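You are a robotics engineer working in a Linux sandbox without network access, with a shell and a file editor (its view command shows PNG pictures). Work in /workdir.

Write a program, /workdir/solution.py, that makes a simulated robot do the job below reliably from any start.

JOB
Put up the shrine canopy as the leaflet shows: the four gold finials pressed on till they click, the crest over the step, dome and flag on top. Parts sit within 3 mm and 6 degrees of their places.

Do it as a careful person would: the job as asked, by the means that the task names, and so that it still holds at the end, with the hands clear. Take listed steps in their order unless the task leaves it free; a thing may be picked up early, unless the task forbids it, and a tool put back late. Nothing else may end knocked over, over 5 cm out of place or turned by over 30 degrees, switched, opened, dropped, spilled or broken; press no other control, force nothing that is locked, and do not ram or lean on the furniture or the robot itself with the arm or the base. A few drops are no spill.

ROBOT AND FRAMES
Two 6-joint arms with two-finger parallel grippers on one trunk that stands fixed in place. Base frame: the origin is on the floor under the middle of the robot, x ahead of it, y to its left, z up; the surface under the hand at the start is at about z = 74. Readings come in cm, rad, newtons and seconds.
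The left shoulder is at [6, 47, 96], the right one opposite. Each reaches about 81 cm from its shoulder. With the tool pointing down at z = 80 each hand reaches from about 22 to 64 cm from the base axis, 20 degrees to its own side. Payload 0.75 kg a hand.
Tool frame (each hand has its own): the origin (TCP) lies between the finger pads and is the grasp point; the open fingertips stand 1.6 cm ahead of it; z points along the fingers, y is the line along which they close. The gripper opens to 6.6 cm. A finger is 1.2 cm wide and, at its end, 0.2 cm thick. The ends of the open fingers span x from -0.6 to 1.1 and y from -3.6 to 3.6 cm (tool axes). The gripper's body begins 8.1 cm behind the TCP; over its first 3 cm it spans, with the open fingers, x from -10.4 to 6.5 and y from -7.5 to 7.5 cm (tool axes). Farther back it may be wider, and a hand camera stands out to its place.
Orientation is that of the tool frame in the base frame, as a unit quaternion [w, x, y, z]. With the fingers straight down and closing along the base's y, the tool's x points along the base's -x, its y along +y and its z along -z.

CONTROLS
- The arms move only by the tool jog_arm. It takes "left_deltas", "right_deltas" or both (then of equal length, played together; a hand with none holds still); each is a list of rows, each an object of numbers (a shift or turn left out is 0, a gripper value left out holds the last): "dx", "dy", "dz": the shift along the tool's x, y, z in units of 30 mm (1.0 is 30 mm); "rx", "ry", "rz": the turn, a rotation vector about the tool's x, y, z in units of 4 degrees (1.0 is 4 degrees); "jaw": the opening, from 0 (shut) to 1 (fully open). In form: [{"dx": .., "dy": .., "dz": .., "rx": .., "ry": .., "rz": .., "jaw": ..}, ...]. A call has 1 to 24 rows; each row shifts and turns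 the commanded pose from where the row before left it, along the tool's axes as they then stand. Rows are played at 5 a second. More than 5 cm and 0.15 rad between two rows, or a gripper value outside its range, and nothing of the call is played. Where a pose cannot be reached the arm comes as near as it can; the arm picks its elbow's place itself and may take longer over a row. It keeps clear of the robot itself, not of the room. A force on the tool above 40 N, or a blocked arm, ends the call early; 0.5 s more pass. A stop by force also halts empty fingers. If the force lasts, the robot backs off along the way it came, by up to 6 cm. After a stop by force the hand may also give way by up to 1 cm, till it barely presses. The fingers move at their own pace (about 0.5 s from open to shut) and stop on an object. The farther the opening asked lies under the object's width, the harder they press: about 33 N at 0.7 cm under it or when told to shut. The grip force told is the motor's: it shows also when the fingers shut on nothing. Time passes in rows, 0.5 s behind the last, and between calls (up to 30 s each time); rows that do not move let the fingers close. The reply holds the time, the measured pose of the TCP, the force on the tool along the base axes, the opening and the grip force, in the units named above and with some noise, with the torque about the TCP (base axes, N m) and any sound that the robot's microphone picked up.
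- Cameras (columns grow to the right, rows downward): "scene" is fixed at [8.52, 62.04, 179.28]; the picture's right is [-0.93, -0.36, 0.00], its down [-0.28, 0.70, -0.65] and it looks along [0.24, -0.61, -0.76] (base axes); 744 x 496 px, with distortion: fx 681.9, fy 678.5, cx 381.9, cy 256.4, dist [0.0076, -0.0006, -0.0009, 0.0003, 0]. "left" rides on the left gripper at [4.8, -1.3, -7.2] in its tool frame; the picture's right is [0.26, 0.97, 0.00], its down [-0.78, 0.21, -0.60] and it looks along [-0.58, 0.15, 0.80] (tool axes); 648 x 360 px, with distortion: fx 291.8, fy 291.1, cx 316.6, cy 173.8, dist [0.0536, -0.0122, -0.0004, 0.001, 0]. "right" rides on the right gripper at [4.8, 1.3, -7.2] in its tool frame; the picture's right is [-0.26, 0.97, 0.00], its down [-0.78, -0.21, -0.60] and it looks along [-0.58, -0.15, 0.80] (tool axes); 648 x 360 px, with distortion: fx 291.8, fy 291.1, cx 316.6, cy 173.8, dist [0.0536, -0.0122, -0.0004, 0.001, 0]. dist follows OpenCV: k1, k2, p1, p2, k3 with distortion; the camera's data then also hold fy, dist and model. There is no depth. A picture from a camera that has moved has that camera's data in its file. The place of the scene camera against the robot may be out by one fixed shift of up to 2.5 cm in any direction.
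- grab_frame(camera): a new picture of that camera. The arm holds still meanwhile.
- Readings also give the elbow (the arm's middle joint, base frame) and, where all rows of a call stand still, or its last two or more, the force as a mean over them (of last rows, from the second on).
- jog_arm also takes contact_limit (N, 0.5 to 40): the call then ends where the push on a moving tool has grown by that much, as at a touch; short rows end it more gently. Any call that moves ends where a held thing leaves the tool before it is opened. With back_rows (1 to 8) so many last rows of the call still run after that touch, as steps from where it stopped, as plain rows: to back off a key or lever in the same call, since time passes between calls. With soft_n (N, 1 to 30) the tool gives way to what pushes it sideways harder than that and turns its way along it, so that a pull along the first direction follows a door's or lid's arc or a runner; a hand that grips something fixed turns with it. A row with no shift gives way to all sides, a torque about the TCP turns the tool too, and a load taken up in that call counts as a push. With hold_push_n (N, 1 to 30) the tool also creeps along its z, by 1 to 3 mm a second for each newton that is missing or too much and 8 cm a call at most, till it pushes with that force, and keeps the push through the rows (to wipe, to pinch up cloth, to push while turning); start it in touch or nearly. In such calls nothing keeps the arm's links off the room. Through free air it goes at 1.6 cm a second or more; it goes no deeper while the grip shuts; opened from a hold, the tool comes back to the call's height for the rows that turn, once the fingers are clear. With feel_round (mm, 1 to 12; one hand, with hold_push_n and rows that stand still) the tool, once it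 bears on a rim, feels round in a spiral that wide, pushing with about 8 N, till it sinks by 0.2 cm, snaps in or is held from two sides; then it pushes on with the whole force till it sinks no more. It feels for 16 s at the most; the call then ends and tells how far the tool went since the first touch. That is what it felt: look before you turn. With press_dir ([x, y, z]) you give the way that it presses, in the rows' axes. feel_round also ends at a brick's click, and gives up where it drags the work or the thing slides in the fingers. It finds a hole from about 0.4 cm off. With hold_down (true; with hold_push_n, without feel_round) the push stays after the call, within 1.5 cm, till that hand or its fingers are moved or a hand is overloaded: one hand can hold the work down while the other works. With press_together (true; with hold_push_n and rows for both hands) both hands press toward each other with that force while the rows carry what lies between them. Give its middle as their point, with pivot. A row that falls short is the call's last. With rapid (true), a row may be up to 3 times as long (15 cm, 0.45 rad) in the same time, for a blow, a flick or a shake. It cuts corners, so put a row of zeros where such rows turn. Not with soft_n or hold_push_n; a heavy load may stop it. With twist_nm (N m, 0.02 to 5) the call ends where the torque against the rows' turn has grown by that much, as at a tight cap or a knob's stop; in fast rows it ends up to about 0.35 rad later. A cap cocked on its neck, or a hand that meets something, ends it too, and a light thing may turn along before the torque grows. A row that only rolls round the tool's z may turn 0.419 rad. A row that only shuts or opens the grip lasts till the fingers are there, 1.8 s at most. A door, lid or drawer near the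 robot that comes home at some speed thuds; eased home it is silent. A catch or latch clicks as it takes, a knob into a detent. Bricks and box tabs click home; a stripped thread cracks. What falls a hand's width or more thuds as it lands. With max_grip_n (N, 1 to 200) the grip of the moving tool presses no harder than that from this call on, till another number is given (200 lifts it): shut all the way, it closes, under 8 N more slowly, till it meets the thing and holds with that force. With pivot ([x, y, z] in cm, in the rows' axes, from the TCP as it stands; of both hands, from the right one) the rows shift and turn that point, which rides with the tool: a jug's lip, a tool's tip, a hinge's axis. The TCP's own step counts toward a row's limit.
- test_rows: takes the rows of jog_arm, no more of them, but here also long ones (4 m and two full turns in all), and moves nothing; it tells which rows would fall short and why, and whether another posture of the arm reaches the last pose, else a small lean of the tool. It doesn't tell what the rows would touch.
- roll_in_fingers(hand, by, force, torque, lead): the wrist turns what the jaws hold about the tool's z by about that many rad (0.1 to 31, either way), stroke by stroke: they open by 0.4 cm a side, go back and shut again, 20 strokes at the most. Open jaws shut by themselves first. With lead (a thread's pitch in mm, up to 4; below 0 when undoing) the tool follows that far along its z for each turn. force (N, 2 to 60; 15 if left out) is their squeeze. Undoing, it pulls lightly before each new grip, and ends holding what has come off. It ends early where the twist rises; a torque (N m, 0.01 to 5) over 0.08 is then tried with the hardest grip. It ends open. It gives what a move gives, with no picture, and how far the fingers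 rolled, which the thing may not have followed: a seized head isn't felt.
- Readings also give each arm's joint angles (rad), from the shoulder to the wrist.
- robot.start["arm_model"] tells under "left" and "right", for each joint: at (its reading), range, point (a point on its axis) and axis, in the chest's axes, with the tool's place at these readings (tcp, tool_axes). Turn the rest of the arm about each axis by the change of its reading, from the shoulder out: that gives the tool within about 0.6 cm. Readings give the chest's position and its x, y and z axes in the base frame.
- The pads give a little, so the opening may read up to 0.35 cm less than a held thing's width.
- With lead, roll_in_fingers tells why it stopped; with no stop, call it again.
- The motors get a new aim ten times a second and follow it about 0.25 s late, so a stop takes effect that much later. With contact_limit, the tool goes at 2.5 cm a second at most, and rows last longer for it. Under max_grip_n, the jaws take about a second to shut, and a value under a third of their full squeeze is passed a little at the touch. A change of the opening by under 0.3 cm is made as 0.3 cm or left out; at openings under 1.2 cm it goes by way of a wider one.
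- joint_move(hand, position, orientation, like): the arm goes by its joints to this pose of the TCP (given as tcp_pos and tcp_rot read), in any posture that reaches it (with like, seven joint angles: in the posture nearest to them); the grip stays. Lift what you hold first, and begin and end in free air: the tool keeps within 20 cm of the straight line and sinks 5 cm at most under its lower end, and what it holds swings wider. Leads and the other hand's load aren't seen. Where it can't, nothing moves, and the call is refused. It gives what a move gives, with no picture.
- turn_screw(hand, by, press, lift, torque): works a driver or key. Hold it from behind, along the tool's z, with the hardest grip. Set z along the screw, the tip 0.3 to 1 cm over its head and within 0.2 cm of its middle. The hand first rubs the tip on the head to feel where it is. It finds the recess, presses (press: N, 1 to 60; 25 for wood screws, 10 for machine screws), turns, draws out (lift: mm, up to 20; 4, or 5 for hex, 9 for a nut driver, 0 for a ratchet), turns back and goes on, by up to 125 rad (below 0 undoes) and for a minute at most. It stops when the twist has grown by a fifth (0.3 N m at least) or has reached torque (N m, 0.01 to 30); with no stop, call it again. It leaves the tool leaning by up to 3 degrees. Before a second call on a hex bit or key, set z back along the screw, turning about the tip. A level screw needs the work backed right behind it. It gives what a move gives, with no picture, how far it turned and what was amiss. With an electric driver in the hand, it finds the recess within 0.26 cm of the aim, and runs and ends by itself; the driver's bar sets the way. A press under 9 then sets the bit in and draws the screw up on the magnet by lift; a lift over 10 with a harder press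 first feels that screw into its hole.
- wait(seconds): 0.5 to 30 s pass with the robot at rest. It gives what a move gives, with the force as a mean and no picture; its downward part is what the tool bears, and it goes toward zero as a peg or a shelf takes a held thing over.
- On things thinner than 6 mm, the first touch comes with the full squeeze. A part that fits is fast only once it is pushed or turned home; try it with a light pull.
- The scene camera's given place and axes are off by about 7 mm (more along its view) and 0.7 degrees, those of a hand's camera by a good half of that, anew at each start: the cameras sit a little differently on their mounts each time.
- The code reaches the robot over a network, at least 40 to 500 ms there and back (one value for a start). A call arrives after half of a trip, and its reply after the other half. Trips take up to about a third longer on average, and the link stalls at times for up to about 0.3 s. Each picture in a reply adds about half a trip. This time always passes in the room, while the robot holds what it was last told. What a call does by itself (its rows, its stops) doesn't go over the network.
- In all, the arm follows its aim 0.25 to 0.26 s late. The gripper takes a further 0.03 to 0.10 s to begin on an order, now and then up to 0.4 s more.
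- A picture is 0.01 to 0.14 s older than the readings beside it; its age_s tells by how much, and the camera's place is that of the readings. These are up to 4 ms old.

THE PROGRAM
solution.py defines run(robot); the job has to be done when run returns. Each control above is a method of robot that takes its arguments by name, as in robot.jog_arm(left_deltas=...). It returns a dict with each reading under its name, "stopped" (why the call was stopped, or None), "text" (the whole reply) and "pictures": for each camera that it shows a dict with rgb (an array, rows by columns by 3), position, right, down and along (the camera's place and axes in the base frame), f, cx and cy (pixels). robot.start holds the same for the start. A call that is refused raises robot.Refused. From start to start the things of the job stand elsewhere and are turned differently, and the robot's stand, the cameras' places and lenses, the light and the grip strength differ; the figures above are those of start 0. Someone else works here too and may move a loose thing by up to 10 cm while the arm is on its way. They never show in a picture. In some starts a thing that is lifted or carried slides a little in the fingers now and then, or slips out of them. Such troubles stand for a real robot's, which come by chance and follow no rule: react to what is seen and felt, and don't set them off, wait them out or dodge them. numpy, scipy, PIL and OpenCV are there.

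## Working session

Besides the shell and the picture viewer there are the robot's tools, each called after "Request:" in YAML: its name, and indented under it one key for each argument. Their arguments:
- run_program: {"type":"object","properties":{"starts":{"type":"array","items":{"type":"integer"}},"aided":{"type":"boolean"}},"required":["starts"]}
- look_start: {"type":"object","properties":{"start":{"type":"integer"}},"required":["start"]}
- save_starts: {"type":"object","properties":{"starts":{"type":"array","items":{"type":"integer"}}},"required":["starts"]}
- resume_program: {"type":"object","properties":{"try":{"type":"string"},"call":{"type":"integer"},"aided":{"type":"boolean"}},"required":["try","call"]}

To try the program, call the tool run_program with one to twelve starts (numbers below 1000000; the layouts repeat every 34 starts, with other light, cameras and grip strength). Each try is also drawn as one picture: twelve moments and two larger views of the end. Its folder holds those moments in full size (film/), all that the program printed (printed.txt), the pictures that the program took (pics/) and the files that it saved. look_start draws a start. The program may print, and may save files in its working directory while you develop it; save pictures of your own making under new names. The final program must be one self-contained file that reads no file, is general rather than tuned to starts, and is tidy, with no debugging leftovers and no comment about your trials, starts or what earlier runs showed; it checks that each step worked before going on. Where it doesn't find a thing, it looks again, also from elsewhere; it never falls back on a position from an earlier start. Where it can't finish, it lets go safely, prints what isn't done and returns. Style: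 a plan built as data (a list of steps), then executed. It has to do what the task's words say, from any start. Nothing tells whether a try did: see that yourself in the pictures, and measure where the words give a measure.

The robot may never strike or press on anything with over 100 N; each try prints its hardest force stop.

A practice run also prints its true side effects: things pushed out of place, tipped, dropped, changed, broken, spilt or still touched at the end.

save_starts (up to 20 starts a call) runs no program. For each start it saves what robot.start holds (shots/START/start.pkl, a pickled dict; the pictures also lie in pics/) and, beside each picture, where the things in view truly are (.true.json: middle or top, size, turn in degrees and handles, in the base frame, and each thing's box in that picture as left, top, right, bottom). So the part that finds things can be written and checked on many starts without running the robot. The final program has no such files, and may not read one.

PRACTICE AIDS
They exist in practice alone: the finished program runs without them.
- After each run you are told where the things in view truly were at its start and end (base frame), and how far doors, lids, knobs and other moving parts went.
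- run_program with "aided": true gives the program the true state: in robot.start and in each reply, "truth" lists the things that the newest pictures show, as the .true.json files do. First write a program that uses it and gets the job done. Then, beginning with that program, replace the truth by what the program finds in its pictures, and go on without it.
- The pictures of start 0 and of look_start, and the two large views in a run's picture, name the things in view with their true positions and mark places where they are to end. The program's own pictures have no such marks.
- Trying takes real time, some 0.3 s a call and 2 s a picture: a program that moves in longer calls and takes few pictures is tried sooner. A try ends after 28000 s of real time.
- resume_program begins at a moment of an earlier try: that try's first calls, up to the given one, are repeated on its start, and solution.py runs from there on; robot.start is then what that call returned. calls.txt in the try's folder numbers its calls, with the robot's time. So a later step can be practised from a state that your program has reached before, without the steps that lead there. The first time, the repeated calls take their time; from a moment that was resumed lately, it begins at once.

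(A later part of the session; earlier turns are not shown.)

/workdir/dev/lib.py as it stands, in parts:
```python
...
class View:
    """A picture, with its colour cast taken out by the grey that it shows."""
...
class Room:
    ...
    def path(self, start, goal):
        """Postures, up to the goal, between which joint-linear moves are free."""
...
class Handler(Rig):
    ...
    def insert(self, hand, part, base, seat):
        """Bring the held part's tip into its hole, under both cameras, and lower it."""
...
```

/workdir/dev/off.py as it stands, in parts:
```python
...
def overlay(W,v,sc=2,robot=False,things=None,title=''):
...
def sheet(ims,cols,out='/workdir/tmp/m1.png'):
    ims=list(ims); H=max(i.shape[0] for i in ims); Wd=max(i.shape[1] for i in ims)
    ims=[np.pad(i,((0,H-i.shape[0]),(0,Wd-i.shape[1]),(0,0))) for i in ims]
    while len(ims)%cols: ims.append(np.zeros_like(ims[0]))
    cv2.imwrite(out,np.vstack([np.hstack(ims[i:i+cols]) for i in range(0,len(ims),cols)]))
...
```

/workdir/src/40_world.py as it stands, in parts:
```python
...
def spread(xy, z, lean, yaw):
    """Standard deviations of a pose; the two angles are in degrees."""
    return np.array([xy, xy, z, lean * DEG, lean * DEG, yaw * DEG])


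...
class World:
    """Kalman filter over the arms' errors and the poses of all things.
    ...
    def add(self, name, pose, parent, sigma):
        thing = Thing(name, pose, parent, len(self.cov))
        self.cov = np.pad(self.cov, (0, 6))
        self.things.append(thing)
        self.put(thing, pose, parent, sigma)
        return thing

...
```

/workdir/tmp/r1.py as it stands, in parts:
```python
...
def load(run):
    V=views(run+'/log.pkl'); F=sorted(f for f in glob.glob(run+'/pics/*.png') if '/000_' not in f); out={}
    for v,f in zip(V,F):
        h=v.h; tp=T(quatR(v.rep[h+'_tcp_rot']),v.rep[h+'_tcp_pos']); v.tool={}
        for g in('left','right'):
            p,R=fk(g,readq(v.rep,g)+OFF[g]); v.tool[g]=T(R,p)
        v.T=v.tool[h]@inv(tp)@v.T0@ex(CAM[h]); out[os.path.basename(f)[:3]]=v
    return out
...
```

```bash
cd /workdir; cat src/70_grasps.py src/80_handling.py
```

```text
# ---------------------------------------------------------------- grasps

ROUND, FACES = range(0, 360, 15), (0, 180)
# Point between the pads, its lead over the TCP, width, sides, leans from the part's axis, cost.
GRASP_FAMILIES = {
    "screen": [((0, 0, 8.3), 0, 0.6, FACES, range(0, 46, 15), 0)]
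    + [((sign * x, 0, z), lead, 0.6, (side,), leans, cost) for side, sign in ((0, -1), (180, 1)) for x, z, lead, leans, cost
       in ((3.4, 7.6, 0, range(15, 91, 15), 0.3), (4.9, 7.6, 0.5, range(45, 91, 15), 1.2), (3.8, 4, 0, range(45, 121, 15), 0.6))],
    "railing": [((0, 0, 2.6), 0.3, 0.6, FACES, range(0, 61, 15), 0)]
    + [((x, 0, 3.25), 1.1, 0.6, FACES, (0, 8, 16), 1.0) for x in (-3, -1.5, 0, 1.5, 3)]
    + [((x, 0, 2.6), 0.3, 0.6, (side,), range(0, 106, 15), 0.6) for side, x in ((0, -2.8), (180, 2.8))],
    "crest": [((0, 0, 1.9), 0.4, 0.6, FACES, range(0, 61, 15), 0)]
    + [((x, 0, 1.2), 0.8, 0.6, (side,), range(30, 121, 15), 1.0) for side, x in ((0, -2.5), (180, 2.5))],
    "pillar": [((0, 0, 11.6), 0, 2.2, ROUND, range(0, 91, 15), 0.6), ((0, 0, 6.9), 0, 1.7, ROUND, range(45, 121, 15), 0),
               ((0, 0, 0.6), 0.3, 2.2, ROUND, range(90, 151, 30), 1.5)],
    "roof": [((0, 0, 2.6), 0.9, 5.0, ROUND, range(0, 46, 15), 0)],
    "finial": [((0, 0, 1.35), 0.7, 2.1, ROUND, range(0, 121, 15), 0)],
    "dome": [((0, 0, 4.75), 1.25, 1.8, ROUND, range(0, 31, 15), 0), ((0, 0, 1.6), 0.4, 5.4, ROUND, range(0, 166, 15), 1.0)],
    "flag": [((0, 0, 0.8), 1.15, 1.3, ROUND, range(0, 136, 15), 0), ((0, 0, 4.4), 0.5, 0.5, FACES, range(0, 91, 15), 1.0)],
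}
SYMMETRY = {name: turn(2, np.array(ROUND if name in TURNED else FACES if name == "railing" else (0,)) * DEG)
            for name in GRASP_FAMILIES}
# How deep each part goes into its seat.
DEPTH = {"screen": 1.4, "railing": 1.4, "crest": 1.0, "pillar": 1.4, "roof": 2.2, "finial": 1.2, "dome": 1.2, "flag": 1.4}
BACK_OFF, HAND_OVER = 5.0, 5.0


def opening(width):
    return min(FULL_GAP, width + 1.5)


@dataclass
class Grasps:
    """Poses of the tool in a part's frame; those of one kind differ by a symmetry of the part."""
    tools: np.ndarray
    widths: np.ndarray
    costs: np.ndarray
    kinds: np.ndarray

    def best_of_kind(self, costs):
        best = np.full(self.kinds.max() + 1, np.inf)
        np.minimum.at(best, self.kinds, costs)
        return best[self.kinds]


@cache
def grasps_of(name):
    found, kinds, part = [], {}, Scene([(SHAPES[name], np.eye(4))], hulls=True)
    for point, lead, width, sides, leans, cost in GRASP_FAMILIES[name]:
        for side, lean, roll in product(sides, leans, FACES):
            if lean == 0 and roll:
                continue
            tool = shift(point) @ turn(2, side * DEG) @ turn(1, -lean * DEG) @ DOWN @ turn(2, roll * DEG) @ shift(0, 0, -lead)
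            if part.room(carried(hand_balls(opening(width)), tool @ shift(0, 0, [0, -1.5, -3]))).min() > 0.1:
                kind = (point[0] * (-1 if side else 1), point[2], lean, roll) if len(SYMMETRY[name]) > 1 else len(found)
                found.append((tool, width, cost, kinds.setdefault(kind, len(kinds))))
    return Grasps(*map(np.array, zip(*found)))


def access(hand, name, pose, tools, widths, obstacles):
    """How awkward it is to take a part from a pose, or to leave it there, with each grasp."""
    at = pose @ tools
    joints, cost = solve(hand, at)
    others = [solve(hand, near, joints) for near in (at @ shift(0, 0, -BACK_OFF), shift(0, 0, DEPTH[name] + 2) @ at)]
    for posture, apart in others:
        cost += np.where((apart < 1.1) & (posture[:, 4] * joints[:, 4] > 0.03), 0, np.inf)
    cost += 1.2 * lean_of(at @ DOWN) ** 2
    for width in np.unique(widths):
        mine = np.nonzero((widths == width) & np.isfinite(cost))[0]
        room = Room(hand, obstacles, opening(width))
        for postures, least in ((joints, 0.1), (others[0][0], 0.6), (others[1][0], 0.3), ((joints + others[0][0]) / 2, 0.3)):
            if len(mine):
                free = room.at(postures[mine], 1.5)
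                cost[mine] += np.where(free > least, 1.2 * np.maximum(0, least + 0.9 - free) ** 2, np.inf)
                mine = mine[free > least]
    return cost


def leanings(part):
    """How a part may be leant as it is taken, and what that costs: a plate has play in its slot."""
    leans = (0, 4.5, -4.5) if part.name in ("screen", "railing") and part.parent is not None else (0,)
    return [(shift(0, 0, -0.7) @ turn(0, lean * DEG) @ shift(0, 0, 0.7), abs(lean) / 3) for lean in leans]


def clash(name, tool, width):
    """For each grasp, how much it is in the way of another hand that holds the part."""
    grasps, half = grasps_of(name), opening(width) / 2
    angle = np.arccos(np.clip(grasps.tools[:, :3, 2] @ tool[:3, 2], -1, 1))
    cost = np.where(angle > 50 * DEG, 0.5 * np.maximum(0, 2.2 - angle) ** 2, np.inf)
    hand = [(FINGERS[0], shift(0, half, 0)), (FINGERS[1], shift(0, -half, 0)), (PALM, np.eye(4)),
            (FINGERS[0], shift(0, width / 2, 0)), (FINGERS[1], shift(0, -width / 2, 0))]
    scene = Scene([(shape, tool @ pose) for shape, pose in hand])
    for other in np.unique(grasps.widths):
        mine = np.nonzero((grasps.widths == other) & np.isfinite(cost))[0]
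        if len(mine):
            balls = np.vstack([hand_balls(opening(other)), hand_balls(other)[:len(FINGER_BALLS) * 2]])
            free = scene.room(carried(balls + np.outer(np.clip(-0.1 * balls[:, 2], 0, 0.8), (0, 0, 0, 1)), grasps.tools[mine]))
            cost[mine] += np.where(free > 0.6, np.maximum(0, 2.2 - free) ** 2, np.inf)
    return cost


@cache
def clash_of(name, index):
    grasps = grasps_of(name)
    return grasps.best_of_kind(clash(name, grasps.tools[index], grasps.widths[index]))


def with_hand_over(name, values):
    """What it costs to seat a part from each grasp if it may pass to the other hand once more."""
    grasps, better = grasps_of(name), dict(values)
    for hand in HANDS:
        theirs = values[OTHER[hand]]
        firsts = np.unique(grasps.kinds, return_index=True)[1]
        firsts = firsts[np.argsort(theirs[firsts])]
        for index in firsts[np.isfinite(theirs[firsts])][:60]:
            better[hand] = np.minimum(better[hand], theirs[index] + HAND_OVER + clash_of(name, index))
    return better


# ---------------------------------------------------------------- handling the parts

GRIPPED = np.array([0.15, 0.08, 0.15, 1.2 * DEG, 2.5 * DEG, 1.2 * DEG])
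SLIPPED = np.array([0.1, 0.015, 0.1, 0.3 * DEG, 1.5 * DEG, 0.3 * DEG])
BUMPED = spread(0.06, 0.002, 0.01, 0.3)
# Half the length of a plate's tab, and the tilt at which its first corner goes in.
TABS = {"screen": (5.0, 5 * DEG), "railing": (3.2, 7 * DEG), "crest": (2.0, 9 * DEG)}


@dataclass
class Place:
    """A seat on a base, and the turns of a part under which it fits there."""
    base: Thing
    seat: np.ndarray
    turns: np.ndarray


class Handler(Rig):
    """Takes parts, passes them from hand to hand, and seats them."""

    def __init__(self, robot):
        super().__init__(robot)
        self.width = dict.fromkeys(HANDS, 0.0)

    def fixed(self, part):
        """What stays in the way when both arms have made room."""
        return self.world.placed([t for t in self.world.things if t is not part]) + BASES

    def seating_costs(self, part, place):
        grasps, goal = grasps_of(part.name), self.world.pose(place.base) @ place.seat
        turns = place.turns if len(place.turns) > len(SYMMETRY[part.name]) else place.turns[:1]
        return {hand: grasps.costs + grasps.best_of_kind(np.min(
            [access(hand, part.name, goal @ spin, grasps.tools, grasps.widths, self.fixed(part)) for spin in turns], 0))
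            for hand in HANDS}

    def choose(self, parts, place):
        """The part, hand, leaning and grasp with which a place is filled most easily."""
        name, grasps = parts[0].name, grasps_of(parts[0].name)
        takes = [(part, hand, lean, extra + access(hand, name, self.world.pose(part) @ lean, grasps.tools,
                                                   grasps.widths, self.fixed(part)))
                 for part in parts for hand in HANDS for lean, extra in leanings(part)]
        values = self.seating_costs(parts[0], place)
        for passes in range(3):
            part, hand, lean, costs = min(takes, key=lambda take: (take[3] + values[take[1]]).min())
            costs = costs + values[hand]
            if costs.min() < HAND_OVER * (passes + 1) + 2 or (passes == 2 and np.isfinite(costs.min())):
                return part, hand, lean, costs.argmin()
            values = with_hand_over(name, values)
        raise Trouble(f"no grasp leads from the {name} to its place")

    def reach_for(self, hand, part, grasp, width):
        """Bring the open fingers round a part, guided by their own camera."""
        world = self.world
        self.jaws(hand, opening(width))
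        joints, cost = solve(hand, world.pose(part) @ grasp)
        joints, apart = solve(hand, world.pose(part) @ grasp @ shift(0, 0, -BACK_OFF), joints)
        if np.isinf(cost + apart):
            raise Trouble(f"the {part.name} is out of reach")
        self.travel(hand, joints)
        for back in (2.0, 0):
            self.look(hand)
            self.glide(hand, world.pose(part) @ grasp @ shift(0, 0, -back))
        miss = (world.pose(part) @ grasp - world.tool(hand))[:3, 3]
        if norm(miss) > 0.15:
            self.glide(hand, world.pose(part) @ grasp)

    def grip(self, hand, part, grasp, width):
        """Shut the fingers; they centre the part and turn it to lie flat between them."""
        world = self.world
        self.jaws(hand, 0)
        if not width - 0.55 < world.gap[hand] < width + 0.35 or world.gap[hand] < 0.05:
            self.jaws(hand, opening(width))
            self.glide(hand, world.tool(hand) @ shift(0, 0, -BACK_OFF))
            raise Trouble(f"the fingers did not get hold of the {part.name}")
        self.width[hand] = world.gap[hand]
        off = to_twist(inv(world.tool(hand)) @ world.pose(part) @ grasp)
        return from_twist(off * (1, 0, 1, 0, 1, 0))

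    def pick(self, hand, part, lean, index):
        world, grasps = self.world, grasps_of(part.name)
        grasp, width, base = grasps.tools[index], grasps.widths[index], part.parent
        self.park(OTHER[hand])
        self.reach_for(hand, part, lean @ grasp, width)
        world.put(part, self.grip(hand, part, lean @ grasp, width) @ inv(grasp), hand, GRIPPED)
        self.glide(hand, shift(0, 0, DEPTH[part.name] + 2) @ world.tool(hand), step=0.6)
        if base is not None:
            world.loosen(base, 2 * BUMPED)
        self.look(hand)

    def let_go(self, hand):
        self.jaws(hand, opening(self.width[hand] + 0.1))

    def back_off(self, hand):
        self.glide(hand, self.world.tool(hand) @ shift(0, 0, -BACK_OFF))

    def meeting(self, giver, part, grasp):
        """Postures of both arms in which the taker can come for the part in a grasp."""
        world, taker, count = self.world, OTHER[giver], 4000
        front = min(world.pose(t)[0, 3] for t in world.things if t.name == "tray") - 12
        poses = shift(RNG.uniform((front, -20, 88), (front + 16, 20, 112), (count, 3)))
        poses[:, :3, :3] = Rotation.random(count, RNG).as_matrix()
        cost, postures = 0.06 * (poses[:, 2, 3] - 88), {}
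        for hand, tool in ((giver, inv(part.pose)), (taker, grasp)):
            joints, awkward = solve(hand, poses @ tool)
            back, apart = solve(hand, poses @ tool @ shift(0, 0, -BACK_OFF), joints)
            cost += awkward + np.where((apart < 0.8) & (back[:, 4] * joints[:, 4] > 0.05), 0, np.inf)
            postures[hand] = np.stack([joints, back], 1)
        cost += 0.1 * np.abs(postures[giver][:, 0] - self.posture(giver)).sum(1)
        rooms = {giver: Room(giver, self.fixed(part), self.width[giver], [(part.shape, part.pose)]),
                 taker: Room(taker, self.fixed(part), FULL_GAP)}
        for k in np.argsort(cost)[:min(60, np.isfinite(cost).sum())]:
            arm = Room(taker, [(ARM, links(giver, postures[giver][k, 0])[3])], FULL_GAP)
            if all(rooms[h].at(postures[h][k], 4).min() > 3 for h in HANDS) and arm.at(postures[taker][k]).min() > 2:
                return postures[giver][k, 0]
        return None

    def hand_over(self, giver, part, values):
        """Pass a part to the other hand, in the grasp from which it is seated most easily."""
        world, grasps, taker = self.world, grasps_of(part.name), OTHER[giver]
        costs = values[taker] + clash(part.name, inv(part.pose), self.width[giver] + 0.1)
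        for index in np.argsort(costs)[:min(12, np.isfinite(costs).sum())]:
            grasp, width = grasps.tools[index], grasps.widths[index]
            posture = self.meeting(giver, part, grasp)
            if posture is not None:
                break
        else:
            raise Trouble(f"the {part.name} cannot be passed to the other hand")
        self.park(taker)
        self.travel(giver, posture)
        world.loosen(part, SLIPPED, world.tool(giver))
        self.look(giver)
        self.watch(taker, part, taker, grasp[:3, 3])
        self.look(taker)
        self.reach_for(taker, part, grasp, width)
        pose = self.grip(taker, part, grasp, width) @ inv(grasp)
        self.let_go(giver)
        world.put(part, pose, taker, GRIPPED)
        self.back_off(giver)
        self.look(giver, taker)

    def seating_turn(self, hand, part, place):
        """The turn of the held part under which this hand can seat it best, and the cost."""
        goal = self.world.pose(place.base) @ place.seat
        costs = access(hand, part.name, goal, place.turns @ inv(part.pose),
                       np.full(len(place.turns), self.width[hand] + 0.1), self.fixed(part))
        return place.turns[costs.argmin()], costs.min()

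    def insert(self, hand, part, base, seat):
        """Bring the held part's tip into its hole, under both cameras, and lower it."""
        world, depth, other = self.world, DEPTH[part.name], OTHER[hand]
        half, tilt = TABS.get(part.name, (0, 0))
        side = 1 if inv(part.pose)[0, 3] > 0 else -1
        tip = np.array([side * half, 0, -depth])

        def tool_for(height, share=1.0, inward=0.0):
            corner = shift(side * (half - inward), 0, height) @ turn(1, side * tilt * share) @ shift(-tip)
            return world.pose(base) @ seat @ corner @ inv(part.pose)

        def tip_now():
            return apply(inv(world.pose(base) @ seat) @ world.pose(part), [tip])[0] - (side * half, 0, 0)

        def measure(touched):
            if touched:
                world.loosen(part, SLIPPED, world.tool(hand))
                world.loosen(base, BUMPED)
            self.look(hand, other)
            print('   tip', tip_now(), 'doubt', world.doubt(part, base, tip)[:3], 'rot', np.degrees(to_twist(inv(world.pose(base) @ seat) @ world.pose(part))[3:]), self.reply[hand + '_contact_force'], part.seen, base.seen)

        inward = 0.3 * bool(half)
        joints, cost = solve(hand, tool_for(-depth, 0))
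        joints, apart = solve(hand, tool_for(2.0, 1, inward), joints)
        self.park(other)
        self.travel(hand, joints)
        world.loosen(part, SLIPPED, world.tool(hand))
        self.look(hand)
        self.watch(other, part, base, tip)
        measure(False)
        for attempt in range(8):
            self.glide(hand, tool_for(0.5, 1, inward), pivot=apply(part.pose, [tip])[0])
            measure(attempt > 0)
            self.glide(hand, tool_for(-0.45, 1, inward), step=0.35)
            measure(True)
            if tip_now()[2] < -0.22:
                break
            self.glide(hand, shift(0, 0, 1.0) @ world.tool(hand))
        else:
            raise Trouble(f"the {part.name} does not go in")
        if half:
            self.glide(hand, tool_for(-0.5 * depth, 0.6, -0.15), step=0.3, pivot=apply(part.pose, [tip])[0])
            measure(True)
        self.glide(hand, tool_for(-depth - 0.1, 0), step=0.4, pivot=apply(part.pose, [tip])[0])
        measure(True)

    def bring(self, parts, place):
        world = self.world
        part, hand, lean, index = self.choose(parts, place)
        print(part.name, hand, index, np.degrees(lean_of(grasps_of(part.name).tools[index] @ DOWN)).round(), grasps_of(part.name).tools[index][:3, 3])
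        self.pick(hand, part, lean, index)
        for _ in range(4):
            spin, cost = self.seating_turn(hand, part, place)
            if cost < 12:
                break
            values = self.seating_costs(part, place)
            self.hand_over(hand, part, with_hand_over(part.name, values))
            hand = OTHER[hand]
        else:
            raise Trouble(f"found no grasp in which the {part.name} can be seated")
        self.insert(hand, part, place.base, place.seat @ spin)
        self.let_go(hand)
        world.put(part, place.seat @ spin, place.base, spread(0.1, 0.3, 2, 1))
        self.back_off(hand)
        self.look(hand, OTHER[hand])
        print('   seated', to_twist(inv(place.seat @ spin) @ part.pose) * (1, 1, 1, 57, 57, 57), part.seen)
        part.done = True
        return part
```

```bash
cd /workdir; cat dev/spy.py tmp/go.py dev/off.py dev/build.sh; cat runs/019_start18/printed.txt | cut -c1-200 | head -150
```

```text
# ---- development harness (never part of the final program)
import pickle, time, os, traceback
np.set_printoptions(precision=2, suppress=True, linewidth=200)
class Spy:
    def __init__(s, robot):
        s.r = robot; s.start = robot.start; s.Refused = robot.Refused; s.log = [('start', {}, robot.start)]; s.last = robot.start
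    def __getattr__(s, name):
        def call(**k):
            try: rep = getattr(s.r, name)(**k)
            except s.Refused as e:
                s.log.append((name, k, {'refused': str(e)})); print('REFUSED', name, e); raise
            slim = dict(rep); slim['pictures'] = {c: {a: b for a, b in p.items() if a != 'rgb'} for c, p in rep.get('pictures', {}).items()}
            s.log.append((name, k, slim))
            if 'clock' in rep: s.last = rep
            return rep
        return call
    def save(s): pickle.dump(s.log, open('log.pkl', 'wb'))
def tail(rep): return ' | '.join(l for l in rep['text'].split('\n') if not l.startswith(('left_', 'right_', 'chest', 'clock')))
def add_truth(W,truth,sig=1.):
    t={}
    for x in truth: t.setdefault(x['name'],x)
    P=lambda x,dy,z:shift(x['centre'][0],x['centre'][1],z)@turn(2,x['yaw']*DEG)@shift(0,dy,0)
    s=spread(.3*sig,.03,.1,1.*sig)
    W.add('plinth',P(t['canopy plinth'],.9,74),None,s)
    a=W.add('tray',P(t['back screen'],-11,74),None,s)
    for n,x,y in PARTS_TRAY: W.add(n,shift(x,y,2),a,SEATED)
    a=W.add('tray',P(t['canopy roof'],-5,74),None,s)
    for n,x,y in ROOF_TRAY: W.add(n,shift(x,y,2),a,SEATED)
    d=t.get('dome')
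    if d and d['tilt']<5: W.add('dome',P(d,0,d['foot_top_z'][0]+1.2),None,s)
    d=t.get('saffron flag')
    if d and d['tilt']>80: W.add('flag',P(d,0,74.45)@turn(0,d['tilt']*DEG)@shift(-1.35,0,-2.05),None,spread(.4,.1,5,5))
def cal18(W):
    W.errors['left'][0]=np.radians([-.2,.5,-.5,-.4,2.2,-2.9]); W.errors['right'][0]=np.radians([.4,.6,-1.1,-1.3,1.5,2.2])
    W.errors['left'][1]=np.r_[-.36,.3,.45,np.radians([-.28,-.05,.17])]; W.errors['right'][1]=np.r_[-.02,-.2,-.44,np.radians([-.22,-.31,-.12])]
    for k in(0,18): W.cov[k:k+12,k:k+12]*=.05
def true_of(r,*names):
    rep=r.grab_frame(camera='scene')
    return [(t['name'][-6:],t['centre'],t['yaw'],t['tilt']) for t in rep['truth'] if t['name'] in names]
def record(r, W):
    """keep a snapshot of the model after each picture, for overlays"""
    r.snaps = []; update = W.update
    def wrapped(view, *a, **k):
        out = update(view, *a, **k)
        n = sum(1 for l in r.log if l[0] == 'grab_frame')
        r.snaps.append(dict(call=len(r.log) - 1, hand=view.hand, joints=dict(W.joints), gap=dict(W.gap), errors={h: e.copy() for h, e in W.errors.items()}, measured_at=dict(W.measured_at),
                            things=[(t.name, W.pose(t), t.seen) for t in W.things]))
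        return out
    W.update = wrapped
def finish(r):
    r.save(); pickle.dump(getattr(r, 'snaps', []), open('snaps.pkl', 'wb')); print('cpu %.0f s' % time.process_time())
def run(robot):
    r=Spy(robot); R=Handler(r); W=R.world; cal18(W); add_truth(W,r.start['truth']); record(r,W)
    P=W.things[0]; by=lambda n:[t for t in W.things if t.name==n and not t.done]
    W.add('leaflet',shift(P.pose[0,3]+20,P.pose[1,3],74)@turn(2,-np.pi/2),None,spread(.01,.01,.01,.01))
    def put(n,base,seat):
        print('==',n,len(r.log)); return R.bring(by(n),Place(base,seat,SYMMETRY[n]))
    try:
        for h in HANDS: R.park(h)
        put('screen',P,shift(0,5.9,2.8))
        put('railing',P,shift(-7.4,0,2.8)@turn(2,np.pi/2))
        put('railing',P,shift(7.4,0,2.8)@turn(2,np.pi/2))
        for k in(1,0,3,2): put('pillar',P,shift(*CORNERS[k],2.8))
    except Exception: traceback.print_exc()
    finally: finish(r)
"""offline helpers (not part of the solution)"""
import sys,pickle,glob,os,time; sys.path.insert(0,'/workdir/dev')
from lib import *
np.set_printoptions(precision=2,suppress=True,linewidth=200)
def add_truth(W,truth,sig=1.):
    t={}
    for x in truth: t.setdefault(x['name'],x)
    P=lambda x,dy,z:shift(x['centre'][0],x['centre'][1],z)@turn(2,x['yaw']*DEG)@shift(0,dy,0)
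    s=spread(.3*sig,.03,.1,1.*sig)
    W.add('plinth',P(t['canopy plinth'],.9,74),None,s)
    a=W.add('tray',P(t['back screen'],-11,74),None,s)
    for n,x,y in PARTS_TRAY: W.add(n,shift(x,y,2),a,SEATED)
    a=W.add('tray',P(t['canopy roof'],-5,74),None,s)
    for n,x,y in ROOF_TRAY: W.add(n,shift(x,y,2),a,SEATED)
    d=t.get('dome')
    if d and d['tilt']<5: W.add('dome',P(d,0,d['foot_top_z'][0]+1.2),None,s)
    d=t.get('saffron flag')
    if d and d['tilt']>80: W.add('flag',P(d,0,74.53)@turn(0,d['tilt']*DEG)@shift(-1.35,0,-2.05),None,spread(.4,.1,5,5))
    p=W.things[0].pose; W.add('leaflet',shift(p[0,3]+20,p[1,3],74)@turn(2,-np.pi/2),None,s)
def pics(run):
    log=pickle.load(open(run+'/log.pkl','rb')); F=sorted(f for f in glob.glob(run+'/pics/*.png') if '/000_' not in f); last=log[0][2]; i=0
    for n,k,rep,*c in log:
        if 'left_tcp_pos' in rep: last=rep
        if n=='grab_frame': yield os.path.basename(F[i])[:-4],k['camera'],last,rep['pictures'][k['camera']]; i+=1
def view_of(W,h,rep,pic):
    W.read(rep); W.joints[h]=W.refine(h,W.joints[h],camera_pose(pic)@inv(W.lens[h].mount))
    return View(h,W.lens[h],pic['rgb'])
def overlay(W,v,sc=2,robot=False,things=None,title=''):
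    things=W.things if things is None else things
    placed=W.in_camera(v.hand,things); im=cv2.resize(np.clip(v.image,0,255).astype(np.uint8)[...,::-1],None,fx=sc,fy=sc,interpolation=cv2.INTER_CUBIC)
    px=lambda p:tuple(np.round(((p+.5)*sc-.5)*16).astype(int))
    if things:
        e=visible_edges(v.lens,placed,len(things))
        if len(e.owners):
            poses=np.array([p for _,p in placed]); rot=poses[e.owners,:3,:3]
            P=np.einsum('nij,nj->ni',rot,e.points)+poses[e.owners,:3,3]; n=edge_normals(v.lens,P,np.einsum('nij,nj->ni',rot,e.tangents)); u=v.lens.project(P)
            o=v.find_edges(u,n,e.sides,np.full(len(u),2.5))
            for a,b in zip(u,o): cv2.circle(im,px(a),int(8*sc),(255,0,255) if not np.isfinite(b) else (255,255,0) if abs(b)<.6 else (255,0,0),-1,cv2.LINE_AA,4)
    if robot:
        for s,p in placed[len(things):]:
            for q in s.pieces:
                P=apply(p,np.vstack([q.lower,q.upper])); k=len(q.lower)
                for i,j in [(i,(i+1)%k) for i in range(k)]+[(k+i,k+(i+1)%k) for i in range(k)]+[(i,k+i) for i in range(k)]:
                    L=P[i]+np.linspace(0,1,12)[:,None]*(P[j]-P[i]); L=L[L[:,2]>.8]
                    if len(L)>1: cv2.polylines(im,[((v.lens.project(L)+.5)*sc).astype(np.int32)],False,(0,255,0),1)
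    im=im[::-1,::-1].copy(); cv2.putText(im,title,(5,18),0,.6,(255,0,255),2); return im
def sheet(ims,cols,out='/workdir/tmp/m1.png'):
    ims=list(ims); H=max(i.shape[0] for i in ims); Wd=max(i.shape[1] for i in ims)
    ims=[np.pad(i,((0,H-i.shape[0]),(0,Wd-i.shape[1]),(0,0))) for i in ims]
    while len(ims)%cols: ims.append(np.zeros_like(ims[0]))
    cv2.imwrite(out,np.vstack([np.hstack(ims[i:i+cols]) for i in range(0,len(ims),cols)]))
def cal18(W):
    W.errors['left'][0]=np.radians([-.2,.5,-.5,-.4,2.2,-2.9]); W.errors['right'][0]=np.radians([.4,.6,-1.1,-1.3,1.5,2.2])
    W.errors['left'][1]=np.r_[-.36,.3,.45,np.radians([-.28,-.05,.17])]; W.errors['right'][1]=np.r_[-.02,-.2,-.44,np.radians([-.22,-.31,-.12])]
    for k in(0,18): W.cov[k:k+12,k:k+12]*=.05
def errs(W): return ' | '.join('%s %s %s'%(np.degrees(e[0]).round(1),e[1,:3].round(2),np.degrees(e[1,3:]).round(1)) for e in W.errors.values())
#!/bin/bash
# build.sh [extra files]: concatenates src into lib.py (and, with extras, into solution.py)
cd /workdir; cat src/*.py > dev/lib.py
cat src/*.py "$@" > solution.py
== screen 6
screen left 14 15.0 [-3.4  0.   7.6]
   tip [-0.19  0.58  1.76] doubt [0.03 0.02 0.03] rot [ 0.45 -4.4   0.76] [-7.9, 6.9, 0.4] (79, 87) (167, 167)
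   tip [0.03 0.12 0.29] doubt [0.02 0.02 0.03] rot [-0.09 -4.91  0.24] [1.7, -0.9, 3.4] (72, 82) (141, 142)
   tip [ 0.07  0.04 -0.55] doubt [0.03 0.02 0.03] rot [-0.11 -5.15  0.13] [3.8, -1.4, 3.9] (60, 69) (117, 117)
   tip [-0.04  0.   -0.71] doubt [0.03 0.03 0.03] rot [ 0.41 -3.25 -0.15] [-13.9, 10.4, -1.2] (45, 59) (133, 134)
   tip [-0.09  0.03 -1.41] doubt [0.03 0.03 0.04] rot [ 0.   -0.03 -0.04] [-16.4, 12.7, -0.3] (52, 57) (108, 108)
   seated [-0.1   0.04 -0.04 -0.05 -0.25 -0.03] (61, 73)
== railing 41
railing left 87 30.0 [ 2.95 -0.    2.86]
   tip [-0.2  -0.15  1.77] doubt [0.03 0.02 0.03] rot [-0.46  7.02 -0.42] [-0.1, 3.1, 2.7] (50, 82) (105, 111)
   tip [-0.42  0.12  0.7 ] doubt [0.02 0.02 0.03] rot [ 0.46  7.26 -0.15] [-0.5, -1.0, 4.6] (41, 77) (93, 96)
   tip [-0.41 -0.05 -0.42] doubt [0.03 0.02 0.03] rot [ 0.1   7.35 -0.04] [-4.3, 8.5, 3.8] (35, 64) (66, 66)
   tip [ 0.02 -0.04 -0.75] doubt [0.03 0.03 0.03] rot [ 0.32  4.38 -0.12] [-3.8, 6.1, 2.2] (41, 67) (70, 72)
   tip [-0.02  0.01 -1.42] doubt [0.03 0.03 0.04] rot [ 0.19 -0.13 -0.09] [-8.4, 9.5, 4.5] (45, 62) (67, 80)
   seated [-0.07 -0.02 -0.04 -0.35 -0.2   0.18] (63, 79)
== railing 81
railing left 72 30.0 [-2.95  0.    2.86]
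   tip [0.38 0.16 1.59] doubt [0.02 0.02 0.03] rot [ 0.52 -6.82  0.21] [-0.6, 0.1, 2.7] (66, 85) (155, 162)
   tip [0.42 0.07 0.39] doubt [0.02 0.02 0.03] rot [ 0.35 -7.03 -0.04] [-0.7, 2.3, 3.2] (60, 84) (132, 140)
   tip [ 0.46  0.04 -0.6 ] doubt [0.03 0.03 0.03] rot [ 0.34 -7.2   0.17] [1.0, -3.4, 2.7] (50, 72) (116, 131)
   tip [ 0.19  0.09 -0.62] doubt [0.03 0.03 0.03] rot [-0.05 -5.21 -0.13] [6.7, -15.8, -4.5] (53, 71) (111, 121)
   tip [ 0.16 -0.11 -1.01] doubt [0.03 0.03 0.04] rot [-0.68 -7.4  -0.39] [-13.5, 21.1, 6.2] (39, 63) (108, 114)
   seated [ 0.02 -0.08 -0.05 -0.76  0.03  0.12] (59, 74)
== pillar 123
pillar left 253 45.0 [ 0.   0.  11.6]
   tip [0.05 0.08 1.68] doubt [0.03 0.03 0.03] rot [-0.13 -0.09 -0.08] [-0.9, 0.3, 1.8] (73, 112) (92, 104)
   tip [ 0.11 -0.02  0.68] doubt [0.02 0.02 0.02] rot [-0.17 -0.06 -0.35] [3.4, -3.4, 4.8] (74, 107) (91, 105)
   tip [ 0.16 -0.05  0.21] doubt [0.03 0.03 0.03] rot [ 0.8  -0.02  0.14] [10.7, -8.8, 9.0] (59, 96) (90, 104)
   tip [0.07 0.06 0.37] doubt [0.03 0.03 0.03] rot [-0.11 -0.29  0.05] [16.5, -16.0, -1.3] (67, 101) (91, 104)
   tip [0.2  0.07 0.2 ] doubt [0.03 0.03 0.03] rot [0.83 0.16 0.27] [-12.9, 11.9, 3.8] (64, 103) (87, 102)
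   tip [0.05 0.05 0.36] doubt [0.03 0.03 0.03] rot [-0.12  0.13  0.04] [17.7, -16.5, -2.6] (69, 106) (88, 105)
   tip [ 0.17 -0.17  0.19] doubt [0.03 0.04 0.03] rot [-0.19 -0.15 -0.28] [2.6, -1.5, 6.1] (76, 105) (83, 101)
   tip [ 0.09 -0.06  0.79] doubt [0.03 0.03 0.03] rot [-0.16 -0.02 -0.32] [15.0, -15.7, -1.2] (72, 108) (95, 108)
   tip [ 0.38 -0.19  0.19] doubt [0.03 0.04 0.03] rot [ 0.57 -0.42 -0.19] [5.6, -5.1, 8.7] (63, 95) (83, 99)
   tip [0.25 0.12 0.43] doubt [0.03 0.04 0.03] rot [ 0.22 -0.53  0.13] [17.2, -16.5, -2.7] (70, 104) (89, 103)
   tip [ 0.31 -0.02  0.19] doubt [0.03 0.04 0.03] rot [-0.17 -0.62 -0.17] [-3.1, 1.8, 6.9] (75, 109) (87, 102)
   tip [0.26 0.1  0.3 ] doubt [0.03 0.03 0.03] rot [ 0.04 -0.15 -0.04] [-13.4, 13.5, 0.4] (65, 99) (92, 103)
   tip [ 0.3  -0.11  0.17] doubt [0.03 0.04 0.03] rot [ 0.26 -0.07 -0.32] [-1.4, 2.9, 5.9] (63, 108) (82, 102)
   tip [0.06 0.07 0.2 ] doubt [0.03 0.04 0.03] rot [ 0.16 -0.01 -0.47] [15.6, -15.1, -2.2] (60, 99) (90, 106)
   tip [ 0.08 -0.05  0.09] doubt [0.03 0.04 0.03] rot [0.83 0.1  0.24] [8.8, -8.6, 7.7] (63, 101) (87, 103)
   tip [0.25 0.08 0.62] doubt [0.03 0.04 0.03] rot [-0.36 -0.25 -0.12] [15.2, -14.9, -3.8] (62, 103) (95, 109)
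   tip [0.2  0.14 0.1 ] doubt [0.03 0.04 0.03] rot [0.84 0.   0.19] [-0.4, 1.0, 6.4] (71, 98) (87, 105)
Traceback (most recent call last):
  File "solution.py", line 1471, in run
    for k in(1,0,3,2): put('pillar',P,shift(*CORNERS[k],2.8))
                       ~~~^^^^^^^^^^^^^^^^^^^^^^^^^^^^^^^^^^^
  File "solution.py", line 1465, in put
    print('==',n,len(r.log)); return R.bring(by(n),Place(base,seat,SYMMETRY[n]))
                                     ~~~~~~~^^^^^^^^^^^^^^^^^^^^^^^^^^^^^^^^^^^^
  File "solution.py", line 1397, in bring
    self.insert(hand, part, place.base, place.seat @ spin)
    ~~~~~~~~~~~^^^^^^^^^^^^^^^^^^^^^^^^^^^^^^^^^^^^^^^^^^^
  File "solution.py", line 1376, in insert
    raise Trouble(f"the {part.name} does not go in")
<run_path>.Trouble: the pillar does not go in
cpu 13 s
```

```bash
cd /workdir; ls runs/019_start18/ runs/019_start18/pics | head -20; ls runs/019_start18/pics | wc -l; cat >> dev/off.py <<'EOF'
def snaps(run):
    """(snap, world, view) for each picture of a run with the harness' snapshots"""
    log=pickle.load(open(run+'/log.pkl','rb')); S=pickle.load(open(run+'/snaps.pkl','rb'))
    F=sorted(f for f in glob.glob(run+'/pics/*.png') if '/000_' not in f)
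    calls=[i for i,l in enumerate(log) if l[0]=='grab_frame']
    return log,S,dict(zip(calls,F))
def restore_snap(log,s,F):
    W=World(log[0][2]); W.joints=dict(s['joints']); W.gap=dict(s['gap']); W.errors={h:e.copy() for h,e in s['errors'].items()}; W.measured_at=dict(s['measured_at'])
    for n,p,seen in s['things']: W.add(n,p,None,spread(.03,.03,.2,.2))
    return W,View(s['hand'],W.lens[s['hand']],cv2.imread(F[s['call']])[...,::-1].copy())
EOF
cat > tmp/a1.py <<'EOF'
import sys; sys.path.insert(0,'/workdir/dev')
from off import *
log,S,F=snaps('runs/019_start18')
print(len(S),len(F))
ims=[]
for k in (-33,-32,-31,-30):
    W,v=restore_snap(log,S[k],F); ims.append(overlay(W,v,title=str(S[k]['call'])+v.hand))
sheet(ims,2)
EOF
python3 tmp/a1.py
```

```text
runs/019_start18/:
calls.txt
film
film.png
log.pkl
pics
printed.txt
snaps.pkl
solution.py

runs/019_start18/pics:
000_left.json
000_left.png
000_right.json
000_right.png
000_scene.json
000_scene.png
011_left.json
011_left.png
013_left.json
178
86 86
```

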